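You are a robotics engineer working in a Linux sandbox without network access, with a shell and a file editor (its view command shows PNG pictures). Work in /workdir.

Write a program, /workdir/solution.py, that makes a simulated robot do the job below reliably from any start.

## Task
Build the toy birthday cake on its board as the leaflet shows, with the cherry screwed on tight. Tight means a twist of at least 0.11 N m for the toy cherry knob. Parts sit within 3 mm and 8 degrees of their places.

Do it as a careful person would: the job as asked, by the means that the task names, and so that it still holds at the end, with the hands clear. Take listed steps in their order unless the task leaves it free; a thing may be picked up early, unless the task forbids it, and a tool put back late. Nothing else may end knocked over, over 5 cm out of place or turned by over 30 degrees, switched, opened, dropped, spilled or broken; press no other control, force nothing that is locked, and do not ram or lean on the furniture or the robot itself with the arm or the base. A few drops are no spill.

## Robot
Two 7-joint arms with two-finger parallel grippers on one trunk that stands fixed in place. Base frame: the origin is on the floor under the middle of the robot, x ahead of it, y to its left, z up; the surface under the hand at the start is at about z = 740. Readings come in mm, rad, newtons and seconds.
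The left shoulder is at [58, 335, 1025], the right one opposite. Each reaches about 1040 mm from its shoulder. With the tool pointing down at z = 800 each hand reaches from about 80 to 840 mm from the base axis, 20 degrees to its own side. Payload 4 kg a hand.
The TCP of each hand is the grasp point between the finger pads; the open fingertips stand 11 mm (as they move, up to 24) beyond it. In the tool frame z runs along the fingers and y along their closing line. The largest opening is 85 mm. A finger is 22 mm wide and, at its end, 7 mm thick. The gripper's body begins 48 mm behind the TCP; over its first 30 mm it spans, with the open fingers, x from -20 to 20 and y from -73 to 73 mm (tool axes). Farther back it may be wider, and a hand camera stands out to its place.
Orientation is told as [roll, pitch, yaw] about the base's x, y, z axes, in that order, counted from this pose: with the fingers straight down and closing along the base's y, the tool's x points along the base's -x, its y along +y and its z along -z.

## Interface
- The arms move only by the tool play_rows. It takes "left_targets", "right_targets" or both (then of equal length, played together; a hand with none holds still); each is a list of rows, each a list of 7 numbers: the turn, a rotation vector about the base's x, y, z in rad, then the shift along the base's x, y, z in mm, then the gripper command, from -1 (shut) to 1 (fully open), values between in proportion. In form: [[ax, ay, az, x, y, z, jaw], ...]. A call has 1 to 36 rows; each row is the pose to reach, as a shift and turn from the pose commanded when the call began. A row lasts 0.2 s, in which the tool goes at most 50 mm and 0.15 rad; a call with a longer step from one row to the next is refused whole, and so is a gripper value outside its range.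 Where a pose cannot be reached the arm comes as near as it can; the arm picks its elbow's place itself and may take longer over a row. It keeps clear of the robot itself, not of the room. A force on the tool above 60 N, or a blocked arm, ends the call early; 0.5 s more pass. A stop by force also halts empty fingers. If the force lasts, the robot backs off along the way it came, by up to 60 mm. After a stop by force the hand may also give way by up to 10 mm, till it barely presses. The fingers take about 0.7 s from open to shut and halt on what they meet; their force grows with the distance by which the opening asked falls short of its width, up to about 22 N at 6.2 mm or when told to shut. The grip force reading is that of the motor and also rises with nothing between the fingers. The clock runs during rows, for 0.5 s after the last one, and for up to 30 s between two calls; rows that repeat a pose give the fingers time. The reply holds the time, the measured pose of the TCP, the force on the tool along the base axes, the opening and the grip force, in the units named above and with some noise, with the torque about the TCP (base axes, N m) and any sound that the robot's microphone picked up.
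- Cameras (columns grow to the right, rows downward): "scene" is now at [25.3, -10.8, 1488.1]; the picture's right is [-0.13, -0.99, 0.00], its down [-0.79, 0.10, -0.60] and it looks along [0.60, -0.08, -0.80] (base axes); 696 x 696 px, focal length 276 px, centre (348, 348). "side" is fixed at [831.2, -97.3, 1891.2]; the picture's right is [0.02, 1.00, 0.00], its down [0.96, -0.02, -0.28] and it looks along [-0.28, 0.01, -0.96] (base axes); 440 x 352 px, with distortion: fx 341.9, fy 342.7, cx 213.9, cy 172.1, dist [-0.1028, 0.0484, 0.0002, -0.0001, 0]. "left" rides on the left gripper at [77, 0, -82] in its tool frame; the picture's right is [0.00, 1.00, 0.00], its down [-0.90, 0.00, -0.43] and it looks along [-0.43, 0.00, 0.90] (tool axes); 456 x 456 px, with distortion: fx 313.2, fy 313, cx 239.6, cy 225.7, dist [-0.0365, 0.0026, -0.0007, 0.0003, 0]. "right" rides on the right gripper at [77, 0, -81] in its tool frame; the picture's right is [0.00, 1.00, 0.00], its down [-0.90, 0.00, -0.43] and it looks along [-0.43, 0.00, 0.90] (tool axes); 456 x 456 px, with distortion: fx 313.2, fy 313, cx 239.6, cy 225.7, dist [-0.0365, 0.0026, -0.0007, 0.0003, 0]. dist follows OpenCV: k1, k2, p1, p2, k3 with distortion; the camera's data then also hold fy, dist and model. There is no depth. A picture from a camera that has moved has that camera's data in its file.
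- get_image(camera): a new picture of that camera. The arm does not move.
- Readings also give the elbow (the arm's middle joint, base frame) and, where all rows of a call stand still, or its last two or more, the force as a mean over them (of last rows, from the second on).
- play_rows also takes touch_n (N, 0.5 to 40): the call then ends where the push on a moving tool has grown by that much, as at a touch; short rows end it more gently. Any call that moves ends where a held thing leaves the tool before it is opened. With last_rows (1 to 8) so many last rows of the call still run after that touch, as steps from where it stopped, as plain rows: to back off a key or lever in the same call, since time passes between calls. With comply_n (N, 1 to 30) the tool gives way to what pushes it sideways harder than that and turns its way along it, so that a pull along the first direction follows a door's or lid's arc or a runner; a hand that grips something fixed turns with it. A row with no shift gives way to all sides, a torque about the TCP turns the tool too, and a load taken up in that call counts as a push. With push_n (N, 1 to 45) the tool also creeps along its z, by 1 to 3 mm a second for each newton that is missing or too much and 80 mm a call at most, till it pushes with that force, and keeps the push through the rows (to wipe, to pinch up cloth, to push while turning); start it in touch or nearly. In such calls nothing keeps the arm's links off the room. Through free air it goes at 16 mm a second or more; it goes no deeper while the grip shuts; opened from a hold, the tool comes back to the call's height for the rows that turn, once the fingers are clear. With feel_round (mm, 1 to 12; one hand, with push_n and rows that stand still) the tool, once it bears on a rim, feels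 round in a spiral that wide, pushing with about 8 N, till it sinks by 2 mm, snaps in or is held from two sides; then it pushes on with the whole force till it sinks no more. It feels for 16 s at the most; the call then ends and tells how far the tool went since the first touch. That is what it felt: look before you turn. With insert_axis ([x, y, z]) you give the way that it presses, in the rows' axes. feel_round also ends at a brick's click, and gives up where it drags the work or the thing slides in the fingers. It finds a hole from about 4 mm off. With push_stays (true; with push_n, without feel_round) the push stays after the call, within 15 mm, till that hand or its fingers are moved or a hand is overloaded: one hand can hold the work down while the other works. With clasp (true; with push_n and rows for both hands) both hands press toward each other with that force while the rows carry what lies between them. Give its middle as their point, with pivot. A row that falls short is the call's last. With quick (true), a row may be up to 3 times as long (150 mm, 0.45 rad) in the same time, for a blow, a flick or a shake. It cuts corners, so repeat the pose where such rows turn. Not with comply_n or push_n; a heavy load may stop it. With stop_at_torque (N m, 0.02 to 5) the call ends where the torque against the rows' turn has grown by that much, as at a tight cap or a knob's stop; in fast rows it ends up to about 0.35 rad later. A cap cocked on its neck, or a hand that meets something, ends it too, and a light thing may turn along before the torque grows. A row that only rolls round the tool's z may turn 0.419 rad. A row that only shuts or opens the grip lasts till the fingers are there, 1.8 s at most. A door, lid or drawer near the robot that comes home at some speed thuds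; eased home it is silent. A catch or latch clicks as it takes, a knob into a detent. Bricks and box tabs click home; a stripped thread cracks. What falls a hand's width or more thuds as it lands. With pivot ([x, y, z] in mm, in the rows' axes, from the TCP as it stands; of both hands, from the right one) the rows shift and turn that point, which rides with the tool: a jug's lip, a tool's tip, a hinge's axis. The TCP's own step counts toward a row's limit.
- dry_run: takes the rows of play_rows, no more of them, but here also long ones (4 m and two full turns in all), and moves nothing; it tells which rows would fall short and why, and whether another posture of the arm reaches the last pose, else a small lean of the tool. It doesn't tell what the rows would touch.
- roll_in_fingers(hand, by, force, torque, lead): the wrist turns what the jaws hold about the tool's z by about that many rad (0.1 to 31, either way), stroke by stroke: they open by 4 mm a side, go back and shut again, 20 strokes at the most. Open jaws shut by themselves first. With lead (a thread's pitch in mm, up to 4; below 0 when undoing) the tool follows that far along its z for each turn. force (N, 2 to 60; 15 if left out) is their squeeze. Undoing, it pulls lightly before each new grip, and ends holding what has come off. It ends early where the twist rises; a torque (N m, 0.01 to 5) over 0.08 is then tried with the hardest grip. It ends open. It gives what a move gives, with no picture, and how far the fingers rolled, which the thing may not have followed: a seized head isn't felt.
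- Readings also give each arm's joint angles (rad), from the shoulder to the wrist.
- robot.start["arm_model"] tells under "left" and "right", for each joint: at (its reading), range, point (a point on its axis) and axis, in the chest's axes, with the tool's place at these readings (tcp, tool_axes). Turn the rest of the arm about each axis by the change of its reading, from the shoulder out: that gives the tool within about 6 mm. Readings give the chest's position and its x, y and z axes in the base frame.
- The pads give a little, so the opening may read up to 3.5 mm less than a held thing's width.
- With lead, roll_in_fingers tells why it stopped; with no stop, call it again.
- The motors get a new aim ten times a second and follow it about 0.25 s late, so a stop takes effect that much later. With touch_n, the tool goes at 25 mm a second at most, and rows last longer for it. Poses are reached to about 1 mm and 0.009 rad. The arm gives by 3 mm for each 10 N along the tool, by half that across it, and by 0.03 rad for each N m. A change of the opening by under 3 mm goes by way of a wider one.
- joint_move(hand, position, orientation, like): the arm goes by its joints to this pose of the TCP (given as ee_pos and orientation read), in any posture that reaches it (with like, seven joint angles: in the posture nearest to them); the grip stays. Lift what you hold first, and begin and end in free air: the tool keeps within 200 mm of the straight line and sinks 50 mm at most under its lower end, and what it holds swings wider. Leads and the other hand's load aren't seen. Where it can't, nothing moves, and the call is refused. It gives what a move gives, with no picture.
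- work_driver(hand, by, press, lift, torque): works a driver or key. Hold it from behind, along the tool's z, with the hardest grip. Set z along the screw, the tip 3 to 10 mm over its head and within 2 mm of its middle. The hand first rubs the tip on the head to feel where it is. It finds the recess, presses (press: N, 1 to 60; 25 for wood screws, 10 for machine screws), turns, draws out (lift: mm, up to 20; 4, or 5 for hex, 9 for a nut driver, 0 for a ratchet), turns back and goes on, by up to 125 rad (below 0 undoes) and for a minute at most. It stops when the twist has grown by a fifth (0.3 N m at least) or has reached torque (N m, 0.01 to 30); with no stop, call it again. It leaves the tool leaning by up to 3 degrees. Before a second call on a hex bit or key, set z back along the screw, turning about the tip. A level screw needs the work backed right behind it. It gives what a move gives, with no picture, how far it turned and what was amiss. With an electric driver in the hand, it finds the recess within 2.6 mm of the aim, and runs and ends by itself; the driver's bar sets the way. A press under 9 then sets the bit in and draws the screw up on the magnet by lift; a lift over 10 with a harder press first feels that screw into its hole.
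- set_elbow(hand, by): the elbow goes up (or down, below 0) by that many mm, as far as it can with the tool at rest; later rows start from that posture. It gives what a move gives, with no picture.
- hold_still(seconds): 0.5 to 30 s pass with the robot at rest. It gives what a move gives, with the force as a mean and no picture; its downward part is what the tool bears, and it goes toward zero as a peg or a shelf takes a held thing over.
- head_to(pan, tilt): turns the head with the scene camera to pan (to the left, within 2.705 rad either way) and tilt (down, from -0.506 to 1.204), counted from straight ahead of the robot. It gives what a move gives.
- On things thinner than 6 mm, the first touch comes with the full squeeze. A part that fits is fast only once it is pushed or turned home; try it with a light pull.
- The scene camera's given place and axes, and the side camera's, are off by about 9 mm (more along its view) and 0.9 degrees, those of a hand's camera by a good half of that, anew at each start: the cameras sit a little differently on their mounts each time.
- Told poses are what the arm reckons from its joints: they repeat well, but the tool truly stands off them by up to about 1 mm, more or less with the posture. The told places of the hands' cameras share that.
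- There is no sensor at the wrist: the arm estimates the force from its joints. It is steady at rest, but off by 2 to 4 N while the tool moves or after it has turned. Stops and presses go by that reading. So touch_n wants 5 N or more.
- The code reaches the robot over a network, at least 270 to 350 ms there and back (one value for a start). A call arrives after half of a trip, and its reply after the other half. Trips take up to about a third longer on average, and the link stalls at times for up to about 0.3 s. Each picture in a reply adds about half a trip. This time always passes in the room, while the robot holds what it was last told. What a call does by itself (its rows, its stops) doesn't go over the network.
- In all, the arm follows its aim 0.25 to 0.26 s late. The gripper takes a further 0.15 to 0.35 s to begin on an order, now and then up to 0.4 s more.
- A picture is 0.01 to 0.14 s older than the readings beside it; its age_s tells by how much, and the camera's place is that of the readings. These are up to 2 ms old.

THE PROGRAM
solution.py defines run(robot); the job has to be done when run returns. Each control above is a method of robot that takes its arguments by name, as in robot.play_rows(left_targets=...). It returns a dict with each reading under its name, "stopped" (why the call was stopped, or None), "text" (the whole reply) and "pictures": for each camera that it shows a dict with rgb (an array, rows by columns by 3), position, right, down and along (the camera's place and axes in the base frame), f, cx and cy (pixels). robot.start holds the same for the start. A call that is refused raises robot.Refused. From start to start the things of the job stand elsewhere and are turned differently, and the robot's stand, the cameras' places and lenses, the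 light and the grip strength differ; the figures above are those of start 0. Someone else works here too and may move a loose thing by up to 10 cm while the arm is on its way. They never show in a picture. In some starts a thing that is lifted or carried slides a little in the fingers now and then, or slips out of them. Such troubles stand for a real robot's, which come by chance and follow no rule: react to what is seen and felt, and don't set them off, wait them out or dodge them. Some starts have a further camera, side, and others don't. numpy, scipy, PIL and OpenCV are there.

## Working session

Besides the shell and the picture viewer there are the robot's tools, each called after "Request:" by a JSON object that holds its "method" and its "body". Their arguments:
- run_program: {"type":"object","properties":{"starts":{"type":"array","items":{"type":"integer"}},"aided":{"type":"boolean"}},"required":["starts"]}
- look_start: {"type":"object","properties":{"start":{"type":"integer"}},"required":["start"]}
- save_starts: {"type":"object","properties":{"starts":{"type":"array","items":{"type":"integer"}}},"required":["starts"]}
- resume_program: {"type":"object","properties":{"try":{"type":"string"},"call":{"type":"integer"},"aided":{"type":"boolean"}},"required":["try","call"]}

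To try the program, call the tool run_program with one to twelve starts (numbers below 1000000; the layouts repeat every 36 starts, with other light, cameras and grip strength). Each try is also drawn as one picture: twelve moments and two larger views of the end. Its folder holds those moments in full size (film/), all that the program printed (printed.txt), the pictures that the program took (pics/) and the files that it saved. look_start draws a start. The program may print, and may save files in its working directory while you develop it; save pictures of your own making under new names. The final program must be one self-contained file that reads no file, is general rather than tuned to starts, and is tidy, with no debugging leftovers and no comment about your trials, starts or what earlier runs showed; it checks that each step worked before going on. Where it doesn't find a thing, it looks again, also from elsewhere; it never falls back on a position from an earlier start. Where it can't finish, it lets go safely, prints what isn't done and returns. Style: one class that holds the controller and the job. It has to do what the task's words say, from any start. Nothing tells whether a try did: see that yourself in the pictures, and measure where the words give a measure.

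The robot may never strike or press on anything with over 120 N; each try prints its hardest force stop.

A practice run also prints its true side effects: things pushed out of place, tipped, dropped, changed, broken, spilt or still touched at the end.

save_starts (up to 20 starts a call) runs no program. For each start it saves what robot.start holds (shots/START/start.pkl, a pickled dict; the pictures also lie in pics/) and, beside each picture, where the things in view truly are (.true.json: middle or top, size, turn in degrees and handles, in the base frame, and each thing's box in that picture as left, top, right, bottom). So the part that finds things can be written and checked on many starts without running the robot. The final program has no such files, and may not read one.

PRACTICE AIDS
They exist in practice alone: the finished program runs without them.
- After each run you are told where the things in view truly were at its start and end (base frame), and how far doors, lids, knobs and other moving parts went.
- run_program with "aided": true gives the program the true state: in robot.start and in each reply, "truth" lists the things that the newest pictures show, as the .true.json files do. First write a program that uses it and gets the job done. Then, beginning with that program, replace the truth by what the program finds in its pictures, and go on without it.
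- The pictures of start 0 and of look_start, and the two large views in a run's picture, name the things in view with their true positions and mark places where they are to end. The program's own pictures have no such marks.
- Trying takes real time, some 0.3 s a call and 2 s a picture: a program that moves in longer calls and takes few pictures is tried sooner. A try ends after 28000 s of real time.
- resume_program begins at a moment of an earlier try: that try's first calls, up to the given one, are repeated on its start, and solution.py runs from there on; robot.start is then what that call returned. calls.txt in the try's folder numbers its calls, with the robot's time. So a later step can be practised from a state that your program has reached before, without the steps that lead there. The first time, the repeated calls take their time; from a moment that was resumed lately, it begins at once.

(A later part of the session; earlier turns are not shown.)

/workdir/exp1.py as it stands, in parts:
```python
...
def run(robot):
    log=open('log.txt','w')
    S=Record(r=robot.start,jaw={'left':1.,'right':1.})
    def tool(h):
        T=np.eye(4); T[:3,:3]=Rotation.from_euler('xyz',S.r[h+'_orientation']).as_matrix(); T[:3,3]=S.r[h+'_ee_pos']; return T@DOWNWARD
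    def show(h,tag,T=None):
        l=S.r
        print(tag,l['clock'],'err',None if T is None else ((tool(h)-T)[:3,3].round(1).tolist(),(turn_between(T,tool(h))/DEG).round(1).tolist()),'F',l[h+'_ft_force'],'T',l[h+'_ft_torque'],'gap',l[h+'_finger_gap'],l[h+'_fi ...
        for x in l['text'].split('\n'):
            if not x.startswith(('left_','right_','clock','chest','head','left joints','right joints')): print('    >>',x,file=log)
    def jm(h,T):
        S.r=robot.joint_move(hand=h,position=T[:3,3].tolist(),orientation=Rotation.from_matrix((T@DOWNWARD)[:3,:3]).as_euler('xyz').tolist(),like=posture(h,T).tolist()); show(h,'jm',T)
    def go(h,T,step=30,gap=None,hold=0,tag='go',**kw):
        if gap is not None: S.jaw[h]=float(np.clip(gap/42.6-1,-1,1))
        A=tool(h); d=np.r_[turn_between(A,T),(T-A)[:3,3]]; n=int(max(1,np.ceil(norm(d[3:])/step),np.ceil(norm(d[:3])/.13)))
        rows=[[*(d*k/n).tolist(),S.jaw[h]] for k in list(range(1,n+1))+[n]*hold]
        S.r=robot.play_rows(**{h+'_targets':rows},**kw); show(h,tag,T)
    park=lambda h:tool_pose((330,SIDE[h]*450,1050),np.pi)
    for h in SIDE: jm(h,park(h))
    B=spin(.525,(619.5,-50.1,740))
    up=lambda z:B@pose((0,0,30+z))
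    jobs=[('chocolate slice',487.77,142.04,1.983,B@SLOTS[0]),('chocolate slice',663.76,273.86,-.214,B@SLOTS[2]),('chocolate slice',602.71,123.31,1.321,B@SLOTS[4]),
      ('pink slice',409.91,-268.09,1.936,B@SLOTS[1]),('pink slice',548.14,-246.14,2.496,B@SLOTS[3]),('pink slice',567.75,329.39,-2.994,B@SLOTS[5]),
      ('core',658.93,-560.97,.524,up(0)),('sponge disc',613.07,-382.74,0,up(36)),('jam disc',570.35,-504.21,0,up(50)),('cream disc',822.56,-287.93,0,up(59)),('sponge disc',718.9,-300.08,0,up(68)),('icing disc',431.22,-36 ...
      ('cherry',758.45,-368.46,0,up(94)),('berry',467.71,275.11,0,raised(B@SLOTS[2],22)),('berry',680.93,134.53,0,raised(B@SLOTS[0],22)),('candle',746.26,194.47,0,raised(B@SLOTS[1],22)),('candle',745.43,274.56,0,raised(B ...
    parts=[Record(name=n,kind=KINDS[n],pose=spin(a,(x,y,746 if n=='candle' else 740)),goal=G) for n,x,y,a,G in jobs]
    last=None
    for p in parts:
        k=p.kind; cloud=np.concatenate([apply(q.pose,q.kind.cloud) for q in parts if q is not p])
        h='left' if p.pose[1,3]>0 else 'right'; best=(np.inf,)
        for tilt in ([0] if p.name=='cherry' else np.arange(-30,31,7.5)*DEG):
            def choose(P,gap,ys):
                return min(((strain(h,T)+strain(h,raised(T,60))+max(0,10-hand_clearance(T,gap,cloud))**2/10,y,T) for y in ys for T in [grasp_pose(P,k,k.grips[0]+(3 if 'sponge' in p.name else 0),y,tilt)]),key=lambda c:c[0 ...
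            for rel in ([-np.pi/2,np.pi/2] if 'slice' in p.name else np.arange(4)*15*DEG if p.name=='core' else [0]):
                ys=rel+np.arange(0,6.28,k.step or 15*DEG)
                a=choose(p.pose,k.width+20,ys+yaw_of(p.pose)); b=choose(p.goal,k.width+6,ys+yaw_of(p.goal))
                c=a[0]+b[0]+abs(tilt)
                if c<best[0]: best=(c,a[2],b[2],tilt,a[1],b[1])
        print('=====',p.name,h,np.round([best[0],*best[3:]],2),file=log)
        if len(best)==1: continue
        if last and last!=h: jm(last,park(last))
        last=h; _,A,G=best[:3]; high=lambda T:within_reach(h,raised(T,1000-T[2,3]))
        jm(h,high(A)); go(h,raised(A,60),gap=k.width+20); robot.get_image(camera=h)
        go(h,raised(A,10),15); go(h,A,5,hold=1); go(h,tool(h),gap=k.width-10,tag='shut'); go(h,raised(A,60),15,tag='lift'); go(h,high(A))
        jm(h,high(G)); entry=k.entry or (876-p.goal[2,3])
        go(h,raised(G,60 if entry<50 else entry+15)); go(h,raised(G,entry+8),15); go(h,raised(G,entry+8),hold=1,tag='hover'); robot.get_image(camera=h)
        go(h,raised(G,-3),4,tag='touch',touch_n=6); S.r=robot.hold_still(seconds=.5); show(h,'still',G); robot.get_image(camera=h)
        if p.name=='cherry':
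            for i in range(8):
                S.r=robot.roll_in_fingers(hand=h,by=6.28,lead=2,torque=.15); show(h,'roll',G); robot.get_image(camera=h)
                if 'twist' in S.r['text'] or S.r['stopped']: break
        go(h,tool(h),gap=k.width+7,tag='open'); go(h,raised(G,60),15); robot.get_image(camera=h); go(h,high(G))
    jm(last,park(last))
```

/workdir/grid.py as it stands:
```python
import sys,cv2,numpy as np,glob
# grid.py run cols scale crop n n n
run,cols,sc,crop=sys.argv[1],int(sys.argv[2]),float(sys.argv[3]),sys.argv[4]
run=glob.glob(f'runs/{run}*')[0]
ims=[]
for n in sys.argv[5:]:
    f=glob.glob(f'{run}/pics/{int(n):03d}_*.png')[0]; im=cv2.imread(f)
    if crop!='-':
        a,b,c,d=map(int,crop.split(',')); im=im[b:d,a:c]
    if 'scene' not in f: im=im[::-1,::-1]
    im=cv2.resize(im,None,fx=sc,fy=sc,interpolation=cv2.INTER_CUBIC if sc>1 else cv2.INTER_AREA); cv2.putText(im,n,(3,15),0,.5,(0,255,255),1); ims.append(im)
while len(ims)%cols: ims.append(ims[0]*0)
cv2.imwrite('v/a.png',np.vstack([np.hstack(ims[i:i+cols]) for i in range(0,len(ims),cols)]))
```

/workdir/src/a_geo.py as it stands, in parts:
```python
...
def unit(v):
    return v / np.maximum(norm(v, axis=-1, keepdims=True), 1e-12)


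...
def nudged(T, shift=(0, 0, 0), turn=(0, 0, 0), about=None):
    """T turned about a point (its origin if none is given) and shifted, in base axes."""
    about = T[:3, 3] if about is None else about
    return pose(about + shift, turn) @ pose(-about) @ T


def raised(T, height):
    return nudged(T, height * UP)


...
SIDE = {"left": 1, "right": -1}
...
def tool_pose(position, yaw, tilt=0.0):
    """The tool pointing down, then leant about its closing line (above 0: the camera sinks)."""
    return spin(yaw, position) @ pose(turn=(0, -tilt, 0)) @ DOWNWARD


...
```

View /workdir/runs/006_start0/film.png

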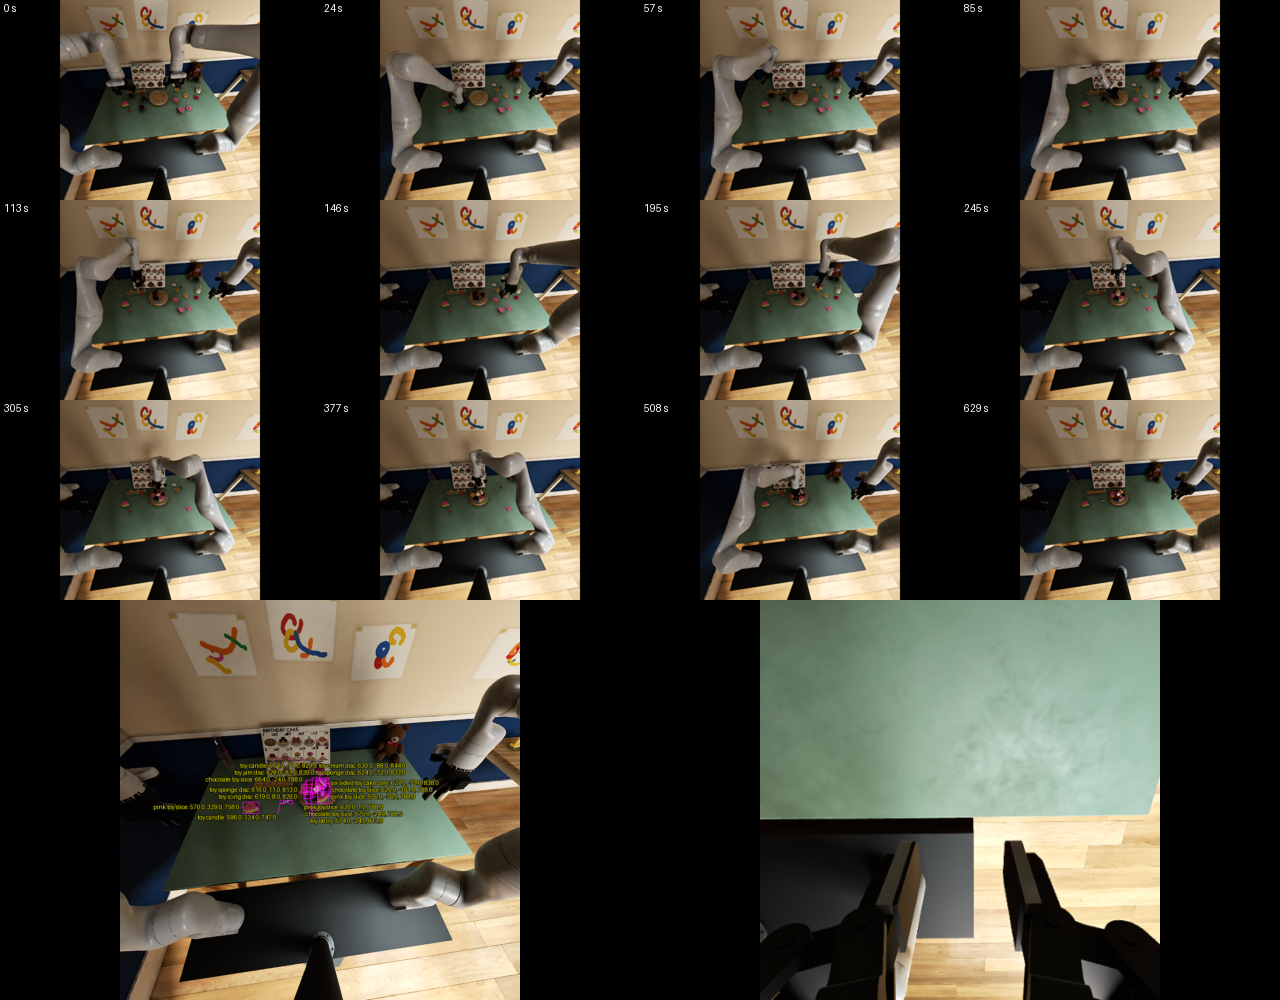

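```bash
cd /workdir && grep -vE '^(    >>)' runs/006_start0/log.txt | cut -d'T' -f1 | sed 's/err //; s/, /,/g' | sed -n '1,34p;83,98p;228,260p'; sed -n 1,24p runs/006_start0/calls.txt | cut -c1-150
```

```text
jm 6.6 ([0.0,0.1,0.2],[0.2,0.2,0.0]) F [1.9,-3.2,1.3] 
jm 13.6 ([0.5,0.3,-0.4],[-0.0,0.1,0.0]) F [3.8,-1.1,4.1] 
===== chocolate slice left [ 0.13 -0.13  3.55  2.1 ]
jm 18.6 ([-0.2,-0.1,0.0],[-0.2,-0.1,-0.2]) F [0.7,-3.6,-0.1] 
go 20.7 ([-0.0,0.3,0.2],[-0.0,0.1,-0.1]) F [2.1,-3.7,1.6] 
go 22.9 ([0.4,-0.8,-0.3],[0.4,0.1,0.5]) F [1.4,-2.8,0.6] 
go 24.4 ([-0.4,0.6,0.1],[-0.1,0.2,-0.1]) F [1.7,-3.5,1.1] 
shut 25.8 ([0.3,-0.3,0.5],[0.0,0.0,0.0]) F [0.8,-4.0,1.7] 
lift 27.6 ([-0.2,0.1,-0.6],[-0.1,0.1,-0.0]) F [0.6,-3.8,0.2] 
go 29.8 ([-0.0,0.6,0.2],[0.2,-0.2,-0.1]) F [2.3,-3.1,0.4] 
jm 35.1 ([-0.1,0.3,-0.3],[0.3,0.0,0.1]) F [1.9,-4.0,0.3] 
go 36.9 ([0.1,-0.1,0.5],[-0.3,0.2,-0.3]) F [2.0,-3.2,0.5] 
go 38.4 ([-0.2,-0.3,-0.4],[-0.3,-0.1,0.1]) F [1.6,-3.8,0.6] 
hover 39.6 ([-0.4,-0.0,0.4],[0.2,-0.2,0.0]) F [3.2,-2.9,0.5] 
touch 42.0 ([-0.1,-1.3,14.6],[-0.1,-0.2,-0.0]) F [-2.8,-1.8,0.5] 
still 43.3 ([0.3,-0.8,12.2],[-0.3,0.3,-0.1]) F [-2.3,-3.0,-0.7] 
open 45.3 ([0.2,1.3,-0.9],[0.6,-0.1,-0.0]) F [-1.2,-1.0,-0.3] 
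go 47.0 ([0.0,-0.7,1.0],[-0.2,0.2,-0.1]) F [-1.4,-1.5,-0.9] 
go 49.4 ([-0.5,0.4,-1.1],[0.1,-0.4,0.5]) F [-1.3,-0.6,-0.2] 
===== chocolate slice left [ 0.52 -0.52 -1.78  1.05]
jm 57.1 ([0.5,0.1,-0.2],[-0.2,0.2,-0.1]) F [-1.6,0.5,0.1] 
go 59.1 ([-0.4,-0.9,-0.0],[0.0,-0.4,0.1]) F [-1.4,0.4,0.0] 
go 61.3 ([-0.1,1.2,0.2],[0.1,0.2,0.2]) F [-1.6,0.4,1.0] 
go 62.9 ([-0.1,-0.4,-0.0],[0.1,0.2,0.2]) F [-2.2,1.0,0.4] 
shut 64.3 ([0.0,-0.1,0.5],[0.0,0.0,0.0]) F [-1.6,1.0,0.5] 
lift 66.2 ([0.0,-0.2,-0.9],[0.0,-0.2,-0.3]) F [-1.8,-0.5,-0.3] 
go 68.2 ([-0.2,0.6,0.4],[-0.1,-0.2,0.0]) F [-1.2,0.3,-0.9] 
jm 80.4 ([0.1,-0.5,0.2],[0.1,-0.0,0.2]) F [-1.0,-0.1,-0.8] 
go 82.2 ([-0.1,0.4,0.3],[-0.1,0.1,-0.3]) F [-1.7,0.2,-0.2] 
go 83.7 ([-0.1,0.1,-0.3],[0.0,0.1,0.1]) F [-1.0,-1.6,-0.2] 
hover 85.0 ([-0.1,0.1,-0.5],[0.1,0.1,0.1]) F [-1.6,-2.2,0.0] 
touch 87.6 ([2.0,0.0,3.6],[-0.2,-0.4,0.1]) F [1.2,1.7,3.9] 
still 89.0 ([2.0,0.0,0.6],[-0.2,-0.4,0.1]) F [1.6,1.7,4.7] 
open 91.4 ([0.0,0.0,-0.1],[-0.0,0.1,-0.1]) F [-1.4,0.8,-0.8] 
hover 202.8 ([-0.3,-0.3,0.2],[-0.1,0.2,-0.1]) F [0.8,-0.4,-1.1] 
touch 207.0 ([1.3,0.6,3.7],[0.2,-0.2,-0.1]) F [2.1,1.1,1.4] 
still 208.4 ([1.2,0.7,0.7],[0.2,-0.2,-0.1]) F [1.9,1.4,1.0] 
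open 210.3 ([-1.2,0.0,0.0],[0.0,0.0,0.0]) F [-0.2,0.7,1.3] 
go 212.0 ([-0.3,-0.6,0.7],[-0.1,0.1,0.4]) F [0.3,-0.7,1.0] 
go 214.4 ([0.1,0.3,-0.4],[0.1,-0.1,-0.1]) F [-0.4,0.0,-0.3] 
===== pink slice left [inf]
===== core right [0.   0.   0.52 1.57]
jm 217.7 ([-0.1,-0.3,0.1],[-0.1,0.1,0.1]) F [-2.5,2.5,-1.0] 
go 219.5 ([0.8,0.3,0.4],[-0.0,-0.2,-0.1]) F [-0.9,0.0,-1.7] 
go 221.7 ([-0.6,-0.0,-0.8],[0.1,0.1,-0.0]) F [-1.7,0.4,-1.0] 
go 223.2 ([-0.5,-0.2,0.6],[0.1,0.1,-0.0]) F [-2.0,0.2,-0.3] 
shut 224.8 ([0.1,0.0,-0.6],[0.0,0.0,0.0]) F [-1.7,0.3,-0.2] 
lift 226.7 ([0.6,-0.2,1.3],[0.1,-0.1,-0.0]) F [-0.8,0.7,-3.5] 
go 228.3 ([-0.0,0.8,-1.5],[0.1,0.1,-0.0]) F [-2.3,0.5,-3.8] 
jm 231.5 ([-0.3,0.1,-0.4],[0.3,-0.2,-0.2]) F [0.0,-0.4,-1.5] 
===== berry left [ 0.13 -0.13  0.79  2.36]
jm 523.2 ([-0.3,-0.1,0.1],[0.1,-0.2,0.2]) F [-0.1,1.1,-0.5] 
go 525.2 ([0.5,-0.1,0.7],[0.2,0.0,-0.3]) F [-0.7,0.4,0.5] 
go 527.4 ([0.2,0.0,-0.9],[-0.4,0.2,0.1]) F [-0.4,0.8,-0.2] 
go 528.9 ([-0.8,-0.2,-0.2],[0.2,0.0,0.2]) F [-0.1,0.8,1.3] 
shut 530.5 ([0.1,0.0,0.4],[0.0,0.0,0.0]) F [-0.6,0.8,-0.3] 
lift 532.2 ([0.2,0.0,-0.4],[0.2,0.0,-0.3]) F [-0.6,0.4,-1.1] 
go 534.5 ([-0.6,0.5,0.7],[-0.2,-0.1,0.0]) F [0.5,0.2,-0.5] 
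jm 540.8 ([-0.1,-0.1,-0.3],[0.1,-0.1,-0.1]) F [-0.1,-0.6,-0.3] 
go 542.5 ([0.3,-0.2,0.9],[-0.1,-0.2,-0.1]) F [-0.2,-1.6,0.6] 
go 544.2 ([-0.2,0.4,-1.2],[0.1,0.3,0.3]) F [-1.2,-0.7,-1.0] 
hover 545.5 ([-0.3,-0.2,0.1],[0.0,0.2,-0.3]) F [-0.1,-1.1,-0.1] 
touch 548.3 ([0.1,0.2,3.0],[-0.0,-0.4,0.3]) F [-0.8,1.2,4.0] 
still 549.7 ([0.1,0.2,0.0],[-0.0,-0.4,0.3]) F [-0.9,1.1,3.8] 
open 552.0 ([0.0,-0.2,-2.3],[-0.0,0.0,-0.0]) F [-0.2,-0.4,0.7] 
go 553.8 ([0.5,0.2,0.0],[-0.1,0.2,-0.2]) F [0.0,-0.4,0.7] 
go 556.1 ([-0.6,0.4,-0.1],[-0.2,-0.1,0.3]) F [-0.3,0.9,0.2] 
===== candle left [ 0.13 -0.13  2.36  1.57]
jm 558.4 ([-0.1,0.8,0.2],[-0.2,-0.0,-0.1]) F [0.4,-0.9,0.4] 
go 560.3 ([0.4,-1.0,0.7],[-0.1,-0.1,-0.1]) F [-0.3,0.2,1.4] 
go 562.5 ([-0.1,0.4,-1.3],[0.2,0.1,0.2]) F [-0.9,0.1,1.2] 
go 563.9 ([-0.4,-0.7,0.5],[0.2,-0.0,0.2]) F [-0.8,1.1,-0.2] 
shut 565.5 ([0.0,0.1,0.3],[0.1,0.0,-0.5]) F [-1.8,0.1,0.5] 
lift 567.1 ([-0.0,0.5,-0.9],[-0.2,0.2,0.2]) F [-1.3,0.7,-0.3] 
go 569.1 ([0.4,-0.0,0.3],[-0.2,0.0,0.2]) F [0.4,0.8,-0.2] 
jm 571.6 ([-0.5,-0.1,0.4],[-0.2,-0.2,0.2]) F [-0.7,0.8,0.8] 
go 573.2 ([0.4,0.2,0.0],[-0.0,0.1,-0.3]) F [-1.1,1.2,0.7] 
go 574.8 ([2.3,-0.4,9.6],[-0.2,-0.6,0.1]) F [-1.5,1.6,13.4] 
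hover 576.0 ([1.1,0.2,2.0],[0.1,-0.3,-0.1]) F [1.1,0.8,14.4] 
touch 578.1 ([0.6,2.1,18.5],[0.4,-0.1,-0.1]) F [-0.6,1.1,0.4] 
still 579.5 ([0.7,2.2,15.6],[0.4,-0.1,-0.1]) F [-1.1,1.0,-0.2] 
open 581.8 ([0.0,0.0,0.1],[0.0,0.0,0.0]) F [-0.4,1.6,-0.5] 
go 583.4 ([-0.1,-0.0,0.0],[-0.1,-0.0,-0.1]) F [-0.7,0.1,-1.6] 
1 6.6 s joint_move
2 13.6 s joint_move
3 18.6 s joint_move
4 20.7 s play_rows
5 21.1 s get_image
6 22.9 s play_rows
7 24.4 s play_rows
8 25.8 s play_rows
9 27.6 s play_rows
10 29.8 s play_rows
11 35.1 s joint_move
12 36.9 s play_rows
13 38.4 s play_rows
14 39.6 s play_rows
15 40.0 s get_image
16 42.0 s play_rows
17 43.3 s hold_still
18 43.7 s get_image
19 45.3 s play_rows
20 47.0 s play_rows
21 47.3 s get_image
22 49.4 s play_rows
23 57.1 s joint_move
24 59.1 s play_rows
```

```bash
cd /workdir && ls runs/006_start0/pics/*.png | sed 's/.*\///; s/.png//' | tr '\n' ' '; python3 grid.py 006 4 0.85 - 15 18 21 56 59 73 76 79 98 111 114 117
```

```text
000_left 000_right 000_scene 000_side 008_left 021_left 025_left 028_left 034_left 047_left 051_left 055_left 060_left 073_left 077_left 080_left 087_right 099_right 102_right 106_right 111_right 122_right 126_right 129_right 134_right 145_right 148_right 151_right 156_right 167_right 170_right 174_right 178_right 189_right 192_right 196_right 200_right 212_right 215_right 218_right 222_right 233_right 236_right 240_right 244_right 255_right 258_right 261_right 265_right 276_right 279_right 282_right 285_right 291_left 301_left 305_left 308_left 312_left 323_left 326_left 329_left 333_left 344_left 347_left 350_left 354_left 365_left 368_left 371_left Traceback (most recent call last):
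  File "/workdir/grid.py", line 7, in <module>
    f=glob.glob(f'{run}/pics/{int(n):03d}_*.png')[0]; im=cv2.imread(f)
      ~~~~~~~~~~~~~~~~~~~~~~~~~~~~~~~~~~~~~~~~~~~^^^
IndexError: list index out of range
```

View /workdir/v/a.png

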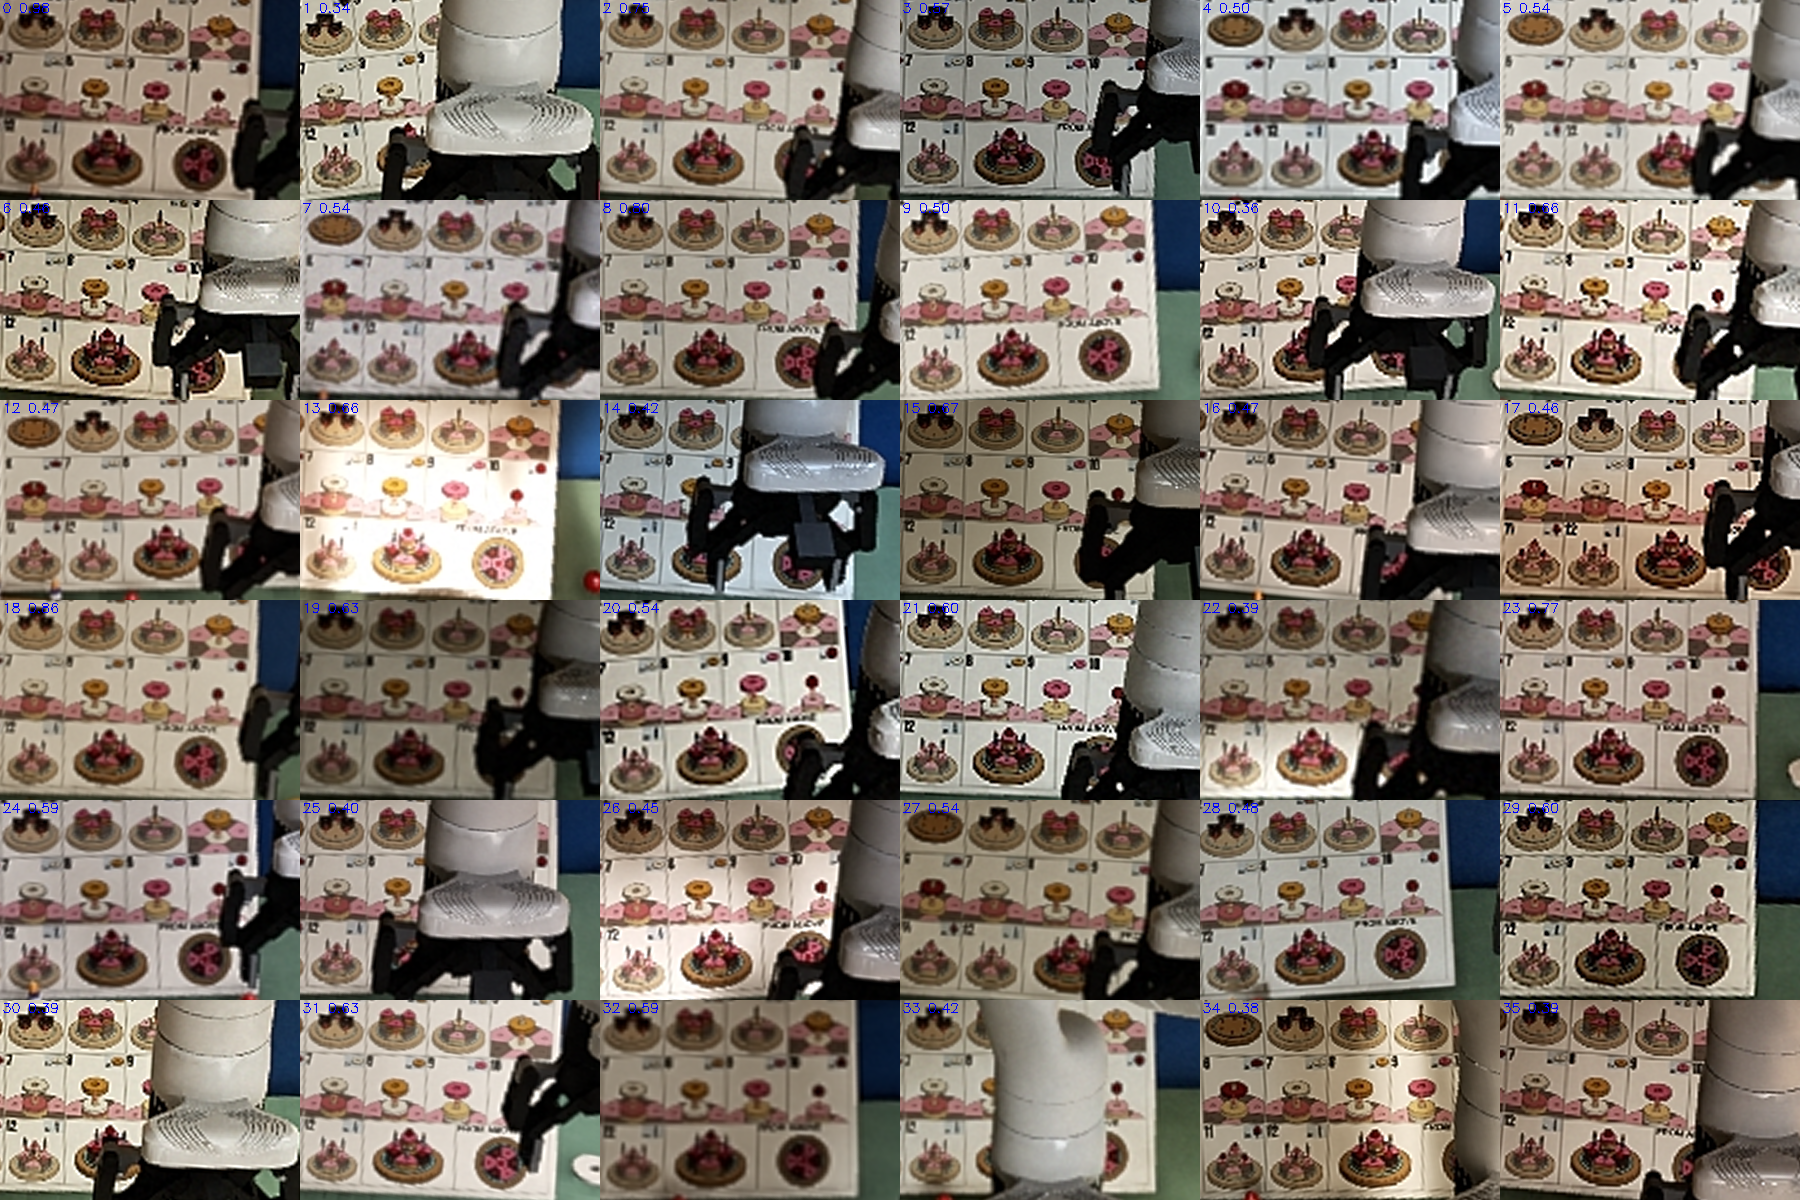

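```bash
cd /workdir && rm v/a.png; python3 grid.py 006 4 0.85 - 21 25 28 47 73 99 102 106 129 145 148 151
```

```text
(no output)
```

View /workdir/v/a.png

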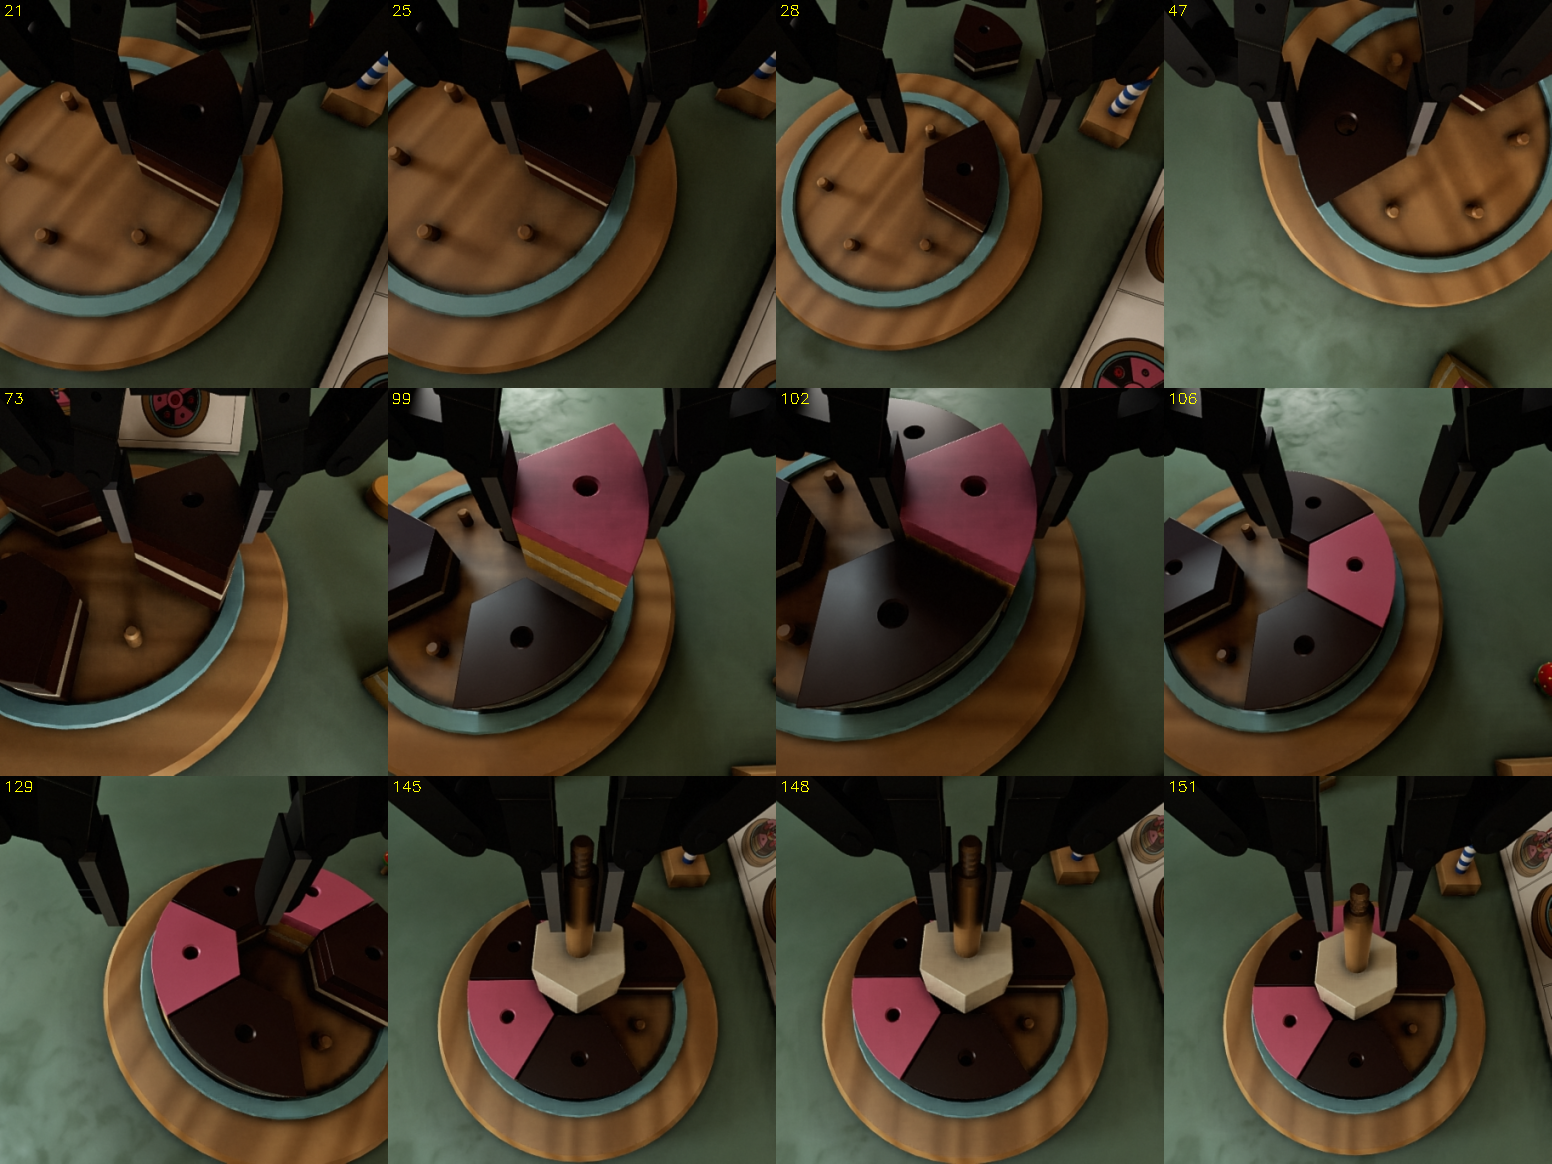

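```bash
cd /workdir && grep -n ' 214.4 s' runs/006_start0/calls.txt; python3 - <<'E'
s=open('exp1.py').read()
s=s.replace("jaw={'left':1.,'right':1.})","jaw={'left':1.,'right':1.},aim={})")
s=s.replace("show(h,'jm',T)","show(h,'jm',T); S.aim[h]=T")
s=s.replace("A=tool(h); d=","A=S.aim[h]; S.aim[h]=T; d=")
s=s.replace("**kw); show(h,tag,T)","**kw); show(h,tag,T)\n        if S.r['stopped']: u=unit(d[3:]); S.aim[h]=nudged(T,u*(u@(tool(h)-T)[:3,3]))")
s=s.replace("go(h,tool(h),","go(h,S.aim[h],").replace("show(h,'roll',G);","show(h,'roll',G); S.aim[h]=tool(h);")
s=s.replace("    for h in SIDE: jm(h,park(h))\n","""    h='right'; T=tool_pose((560,-200,950),1.); jm(h,T)
    for i in range(4): go(h,T,tag='zero')
    for i in range(8): T=nudged(T,(.3,0,0)); go(h,T,tag='small')
    for i in range(8): T=raised(T,-2); go(h,T,tag='down2')
    for i in range(4): go(h,raised(T,20),tag='up'); go(h,T,2,tag='slow')
    for i in range(6): go(h,raised(T,30),tag='up'); go(h,T,4,tag='tch',touch_n=5)
    go(h,raised(T,70))
""").replace("-560.97,.524","-560.97,0").replace("    for p in parts:\n","    for p in parts[:5]: p.pose=p.goal\n    for p in parts[6:13]:\n")
s=s.replace("go(h,high(G))\n    jm","go(h,high(G)); p.pose=p.goal\n    jm").replace("tag='open'); go","tag='open'); G=S.aim[h]; go").replace("by=6.28,lead=2,torque=.15","by=3.14,lead=2,torque=.15").replace("for i in range(8):\n                S.r=robot.roll","for i in range(14):\n                S.r=robot.roll")
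open('exp2.py','w').write(s)
E
cat src/a_geo.py exp2.py > solution.py
```

```text
103:103 214.4 s play_rows
```

Request:
{"method": "resume_program", "body": {"try": "006_start0", "call": 103}}

```text
start 0: the program ran to its end; ended at 823 s after 209 calls; force stops 0; side effects: none; picture: runs/007_start0/film.png
truly, at the start (base frame, mm): chocolate toy slice middle [489.0, 141.0, 758.0], turned 114.0 degrees; pink toy slice middle [411.0, -269.0, 758.0], turned 111.0 degrees; chocolate toy slice middle [664.0, 273.0, 758.0], turned -12.0 degrees; pink toy slice middle [550.0, -247.0, 758.0], turned 143.0 degrees; chocolate toy slice middle [603.0, 122.0, 758.0], turned 75.0 degrees; pink toy slice middle [570.0, 329.0, 758.0], turned -172.0 degrees; six-sided toy cake core middle [659.0, -561.0, 793.0], turned -180.0 degrees; toy sponge disc middle [613.0, -382.0, 747.0], turned -70.0 degrees; toy jam disc middle [570.0, -504.0, 744.0], turned 135.0 degrees; toy cream disc middle [822.0, -287.0, 744.0], turned 179.0 degrees; toy sponge disc middle [719.0, -300.0, 747.0], turned 15.0 degrees; toy icing disc middle [432.0, -365.0, 746.0], turned -148.0 degrees; toy berry middle [682.0, 134.0, 761.0], turned 109.0 degrees; toy candle middle [746.0, 274.0, 783.0], turned -89.0 degrees; toy berry middle [468.0, 275.0, 761.0], turned 0.0 degrees; toy candle middle [747.0, 194.0, 783.0], turned -89.0 degrees
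truly, at the end (base frame, mm): chocolate toy slice middle [664.0, -24.0, 788.0], turned 29.0 degrees; pink toy slice middle [620.0, 1.0, 788.0], turned 88.0 degrees; chocolate toy slice middle [575.0, -24.0, 788.0], turned 147.0 degrees; pink toy slice middle [575.0, -76.0, 788.0], turned -152.0 degrees; chocolate toy slice middle [620.0, -101.0, 788.0], turned -92.0 degrees; pink toy slice middle [570.0, 329.0, 758.0], turned -172.0 degrees; six-sided toy cake core middle [620.0, -50.0, 823.0], turned -154.0 degrees; toy sponge disc middle [619.0, -50.0, 813.0], turned -178.0 degrees; toy jam disc middle [619.0, -50.0, 824.0], turned -78.0 degrees; toy cream disc middle [619.0, -49.0, 833.0], turned 175.0 degrees; toy sponge disc middle [619.0, -50.0, 845.0], turned -164.0 degrees; toy icing disc middle [619.0, -50.0, 858.0], turned -3.0 degrees; toy berry middle [682.0, 134.0, 761.0], turned 109.0 degrees; toy candle middle [746.0, 274.0, 783.0], turned -89.0 degrees; toy berry middle [468.0, 275.0, 761.0], turned 0.0 degrees; toy candle middle [747.0, 194.0, 783.0], turned -89.0 degrees
```

```bash
cd /workdir && L=$(ls -d runs/007*)/log.txt; grep -E '^(jm|zero|small|down2|up|slow|tch)' $L | head -41| cut -d'T' -f1 | sed 's/err //; s/, /,/g'; grep -c '^tch.*stopped' $L; grep -E '^(=====|hover|touch|roll|    >>)' $L | sed 's/err //; s/, /,/g' | grep -v '>> stopped in' | cut -c1-150 
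```

```text
jm 218.1 ([0.3,-0.3,0.0],[0.1,-0.1,0.2]) F [-2.0,1.5,-2.2] 
zero 219.8 ([0.0,-0.2,-0.5],[0.1,-0.1,0.2]) F [-2.0,0.7,-1.7] 
zero 221.0 ([0.0,-0.2,-0.5],[0.1,-0.1,0.2]) F [-1.6,0.3,-2.0] 
zero 222.1 ([0.0,-0.2,-0.5],[0.1,-0.1,0.2]) F [-1.8,0.6,-2.0] 
zero 223.2 ([0.0,-0.2,-0.5],[0.1,-0.1,0.2]) F [-1.9,0.6,-1.9] 
small 224.3 ([-0.3,-0.2,-0.5],[0.1,-0.1,0.2]) F [-1.7,0.4,-1.7] 
small 225.4 ([-0.6,-0.2,-0.5],[0.1,-0.1,0.2]) F [-1.7,0.4,-1.6] 
small 226.5 ([0.1,-0.3,-0.4],[0.1,-0.1,0.2]) F [-1.7,0.9,-2.5] 
small 227.6 ([-0.3,-0.3,-0.5],[0.1,-0.1,0.2]) F [-1.5,1.0,-2.5] 
small 228.7 ([-0.6,-0.3,-0.5],[0.1,-0.1,0.2]) F [-1.4,1.2,-2.3] 
small 229.7 ([0.0,-0.1,-0.4],[0.1,-0.1,0.2]) F [-1.4,0.9,-2.3] 
small 230.8 ([-0.5,0.0,-0.1],[0.1,-0.1,0.2]) F [-1.2,0.5,-1.4] 
small 231.9 ([0.3,-0.3,0.0],[0.1,-0.1,0.2]) F [-0.6,0.0,-1.4] 
down2 233.0 ([0.2,-0.3,-0.3],[0.1,-0.1,0.2]) F [-1.4,0.2,-1.0] 
down2 234.1 ([0.0,-0.3,-0.4],[0.1,-0.1,0.2]) F [-1.7,1.0,-0.6] 
down2 235.2 ([0.3,-0.2,-0.2],[0.1,-0.1,0.2]) F [-1.7,1.4,-1.0] 
down2 236.2 ([0.2,-0.1,-0.3],[0.1,-0.1,0.2]) F [-1.6,1.7,-1.2] 
down2 237.3 ([0.1,-0.1,0.0],[0.1,-0.1,0.2]) F [-1.2,2.5,-1.6] 
down2 238.4 ([0.0,-0.1,-0.3],[0.1,-0.1,0.2]) F [-2.1,2.2,-0.8] 
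down2 239.5 ([0.1,-0.1,-0.3],[0.1,-0.1,0.2]) F [-2.5,1.9,0.3] 
down2 240.6 ([-0.1,-0.2,-0.1],[0.1,-0.1,0.2]) F [-2.3,2.4,-1.0] 
up 241.6 ([0.1,-0.3,-0.5],[0.0,-0.2,0.2]) F [-1.5,0.5,0.1] 
slow 244.6 ([0.0,0.0,-0.1],[0.1,-0.1,0.2]) F [-1.5,1.2,0.9] 
up 245.6 ([0.0,-0.2,-0.1],[0.0,-0.2,0.2]) F [-0.4,0.4,-0.8] 
slow 248.5 ([-0.2,-0.3,-0.4],[0.1,-0.1,0.2]) F [-2.2,1.5,-0.5] 
up 249.6 ([-0.1,-0.4,0.2],[0.0,-0.2,0.2]) F [-1.4,-0.6,-1.9] 
slow 252.5 ([0.0,0.1,-0.2],[0.1,-0.1,0.2]) F [-1.2,-0.2,-1.1] 
up 253.7 ([0.1,0.0,0.1],[0.0,-0.2,0.2]) F [-1.5,0.5,0.4] 
slow 256.6 ([-0.1,-0.2,-0.1],[0.1,-0.1,0.2]) F [-0.5,0.6,-0.2] 
up 257.6 ([-0.3,-0.3,-0.1],[0.0,-0.2,0.2]) F [-2.6,0.4,-1.4] 
tch 260.2 ([-0.3,-0.3,-0.2],[0.1,-0.1,0.2]) F [2.3,0.3,0.2] 
up 261.2 ([-0.1,0.7,0.9],[0.1,-0.2,0.2]) F [1.3,-0.3,0.7] 
tch 263.7 ([-0.2,-0.3,-0.1],[0.1,-0.1,0.2]) F [-2.4,1.4,0.1] 
up 264.7 ([-0.5,-0.7,-0.4],[0.0,-0.2,0.2]) F [-0.2,2.3,-1.6] 
tch 267.2 ([0.1,0.0,-0.2],[0.1,-0.1,0.2]) F [0.3,-1.8,-1.0] 
up 268.4 ([0.5,0.0,0.2],[0.1,-0.2,0.2]) F [0.2,-2.4,-1.0] 
tch 270.9 ([0.3,-0.1,-0.4],[0.1,-0.1,0.2]) F [0.9,1.9,0.3] 
up 271.9 ([0.3,-0.1,0.1],[0.0,-0.2,0.2]) F [0.5,1.4,-1.8] 
tch 274.4 ([0.2,0.2,-0.2],[0.1,-0.1,0.2]) F [-1.2,-1.6,3.0] 
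up 275.5 ([0.3,-0.2,0.3],[0.1,-0.2,0.2]) F [-2.2,0.0,2.6] 
tch 277.9 ([0.2,-0.2,-0.8],[0.1,-0.1,0.2]) F [1.1,-1.1,0.3] 
0
===== core right [0.   0.   1.05 1.57]
hover 300.5 ([-0.2,-0.2,0.2],[-0.1,0.2,-0.1]) F [1.8,-1.2,-1.1] T [0.16,0.19,-0.02] gap 13.6 19.5 
touch 304.3 ([0.3,0.2,6.8],[-0.1,0.1,-0.1]) F [0.9,0.5,0.4] T [-0.13,0.2,0.04] gap 13.6 19.2 stopped in row 12 (right hand): the force on the tool cha
===== sponge disc right [ 1.36 -0.26  0.79  5.24]
hover 342.3 ([0.0,0.2,-0.3],[-0.1,-0.1,0.0]) F [-0.2,-0.8,0.4] T [0.03,0.04,-0.15] gap 55.5 18.8 
touch 347.9 ([0.3,0.3,2.6],[-0.1,-0.1,-0.1]) F [-0.1,0.9,2.2] T [-0.28,0.03,0.03] gap 55.5 18.9 
===== jam disc right [ 2.1  -0.13  0.52  3.14]
hover 390.1 ([0.2,-0.2,-0.2],[-0.1,0.1,-0.1]) F [0.0,1.2,-0.1] T [-0.15,-0.01,0.05] gap 54.0 21.7 
touch 395.0 ([0.3,-0.2,4.2],[-0.2,0.1,-0.1]) F [-1.1,1.2,3.4] T [-0.05,-0.11,0.06] gap 54.0 22.1 stopped in row 17 (right hand): the force on the tool
===== cream disc right [ 2.33 -0.26  3.14  3.14]
hover 423.7 ([-0.1,0.1,0.3],[0.0,-0.0,0.1]) F [1.2,-1.5,-0.3] T [0.27,0.14,-0.11] gap 56.0 19.2 
touch 428.2 ([0.4,0.0,2.6],[-0.1,-0.1,0.1]) F [-2.7,0.4,4.0] T [-0.22,-0.03,0.16] gap 56.0 19.3 
===== sponge disc right [0.29 0.   0.79 3.93]
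hover 465.9 ([-0.3,0.2,0.2],[-0.1,-0.1,-0.2]) F [1.3,0.9,1.1] T [-0.04,0.17,0.22] gap 55.5 19.6 
touch 470.0 ([-0.4,0.2,2.6],[-0.1,-0.1,-0.1]) F [-1.8,0.6,3.9] T [-0.09,-0.17,0.0] gap 55.5 19.4 
===== icing disc right [ 1.8  -0.13  0.79  3.4 ]
hover 509.0 ([-0.1,-0.1,0.2],[0.1,0.0,-0.2]) F [-2.6,-1.5,0.8] T [-0.01,-0.38,-0.02] gap 54.5 21.6 
touch 512.2 ([0.5,0.3,2.8],[0.0,-0.0,-0.2]) F [-0.9,1.0,3.5] T [-0.05,0.29,-0.12] gap 54.5 21.6 
===== cherry right [4.34 0.   0.52 2.1 ]
hover 546.7 ([0.0,-0.2,0.0],[0.2,0.0,0.1]) F [3.1,2.0,-0.6] T [-0.2,0.55,-0.06] gap 30.0 18.9 
touch 549.5 ([1.0,0.7,8.6],[0.2,-0.1,0.1]) F [-0.2,-1.0,-0.5] T [0.16,-0.09,0.02] gap 30.0 18.2 stopped in row 6 (right hand): the force on the tool c
roll 569.2 ([-0.4,-0.9,5.3],[0.0,-0.3,-60.1]) F [-4.5,0.2,-1.5] T [0.07,-0.69,0.03] gap 45.2 0.1 
    >> fingers rolled: 3.142
    >> strokes: 2
roll 588.6 ([-0.5,0.0,4.7],[0.0,0.0,-60.0]) F [-3.8,-0.1,-2.6] T [-0.21,-0.62,-0.14] gap 45.2 0.0 
    >> fingers rolled: 3.142
    >> strokes: 2
roll 608.9 ([-0.1,0.4,5.0],[0.1,0.1,-60.0]) F [-4.9,-0.9,-0.9] T [0.1,-0.79,-0.21] gap 45.2 0.1 
    >> fingers rolled: 3.142
    >> strokes: 2
roll 628.1 ([-0.2,-0.1,3.6],[0.2,0.0,-59.9]) F [-3.4,-1.9,-1.5] T [0.25,-0.5,-0.03] gap 45.2 0.0 
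    >> fingers rolled: 3.142
    >> strokes: 2
roll 648.2 ([-0.1,-0.7,3.4],[0.2,0.4,-60.1]) F [-2.8,-0.6,-1.6] T [0.0,-0.47,-0.07] gap 45.2 0.2 
    >> fingers rolled: 3.142
    >> strokes: 2
roll 667.9 ([-0.3,-0.2,3.0],[0.3,0.1,-60.5]) F [-2.0,-1.0,-2.1] T [-0.01,-0.43,-0.1] gap 45.2 0.1 
    >> fingers rolled: 3.142
    >> strokes: 2
roll 687.4 ([-0.4,-0.8,1.8],[0.3,-0.1,-60.2]) F [-3.4,1.3,-2.0] T [-0.19,-0.58,-0.03] gap 45.2 0.0 
    >> fingers rolled: 3.142
    >> strokes: 2
roll 707.1 ([-1.0,-0.7,1.9],[0.4,-0.1,-60.3]) F [-3.1,-0.5,-1.4] T [-0.02,-0.48,-0.07] gap 45.2 0.1 
    >> fingers rolled: 3.142
    >> strokes: 2
roll 726.4 ([-0.6,-0.4,2.2],[0.5,-0.3,-60.0]) F [-4.5,-2.0,-1.2] T [0.22,-0.84,-0.16] gap 45.2 0.0 
    >> fingers rolled: 3.142
    >> strokes: 2
roll 746.3 ([-0.5,-0.2,1.7],[0.6,-0.8,-60.1]) F [-4.9,-0.4,-1.8] T [-0.03,-0.78,-0.03] gap 45.2 0.1 
    >> fingers rolled: 3.142
    >> strokes: 2
roll 766.6 ([-2.9,-0.1,1.5],[0.5,-0.8,-60.2]) F [-2.2,0.0,-0.4] T [-0.02,-0.41,0.05] gap 45.2 0.0 
    >> fingers rolled: 3.142
    >> strokes: 2
roll 786.8 ([-1.6,0.2,1.8],[0.7,-1.0,-59.8]) F [-4.7,0.1,-1.3] T [-0.1,-0.74,-0.05] gap 45.2 0.1 
    >> fingers rolled: 3.142
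    >> strokes: 2
roll 807.2 ([-1.4,-0.7,1.6],[0.9,-1.1,-87.7]) F [-3.7,-0.4,-2.1] T [0.03,-0.7,-0.15] gap 45.2 0.0 the twist at the wrist rose to the torque asked for
    >> fingers rolled: 0.209
    >> strokes: 2
    >> stopped: the twist at the wrist rose to the torque asked for
```

```bash
cd /workdir && rm v/a.png; N=$(ls runs/007_start0/pics/*.png | sed 's/.*\///; s/_.*//' | tail -18 | tr '\n' ' '); echo $N; python3 grid.py 007 6 1.2 140,190,340,420 $N
```

```text
308 312 323 326 328 331 333 336 338 341 343 346 348 351 353 356 358 361
```

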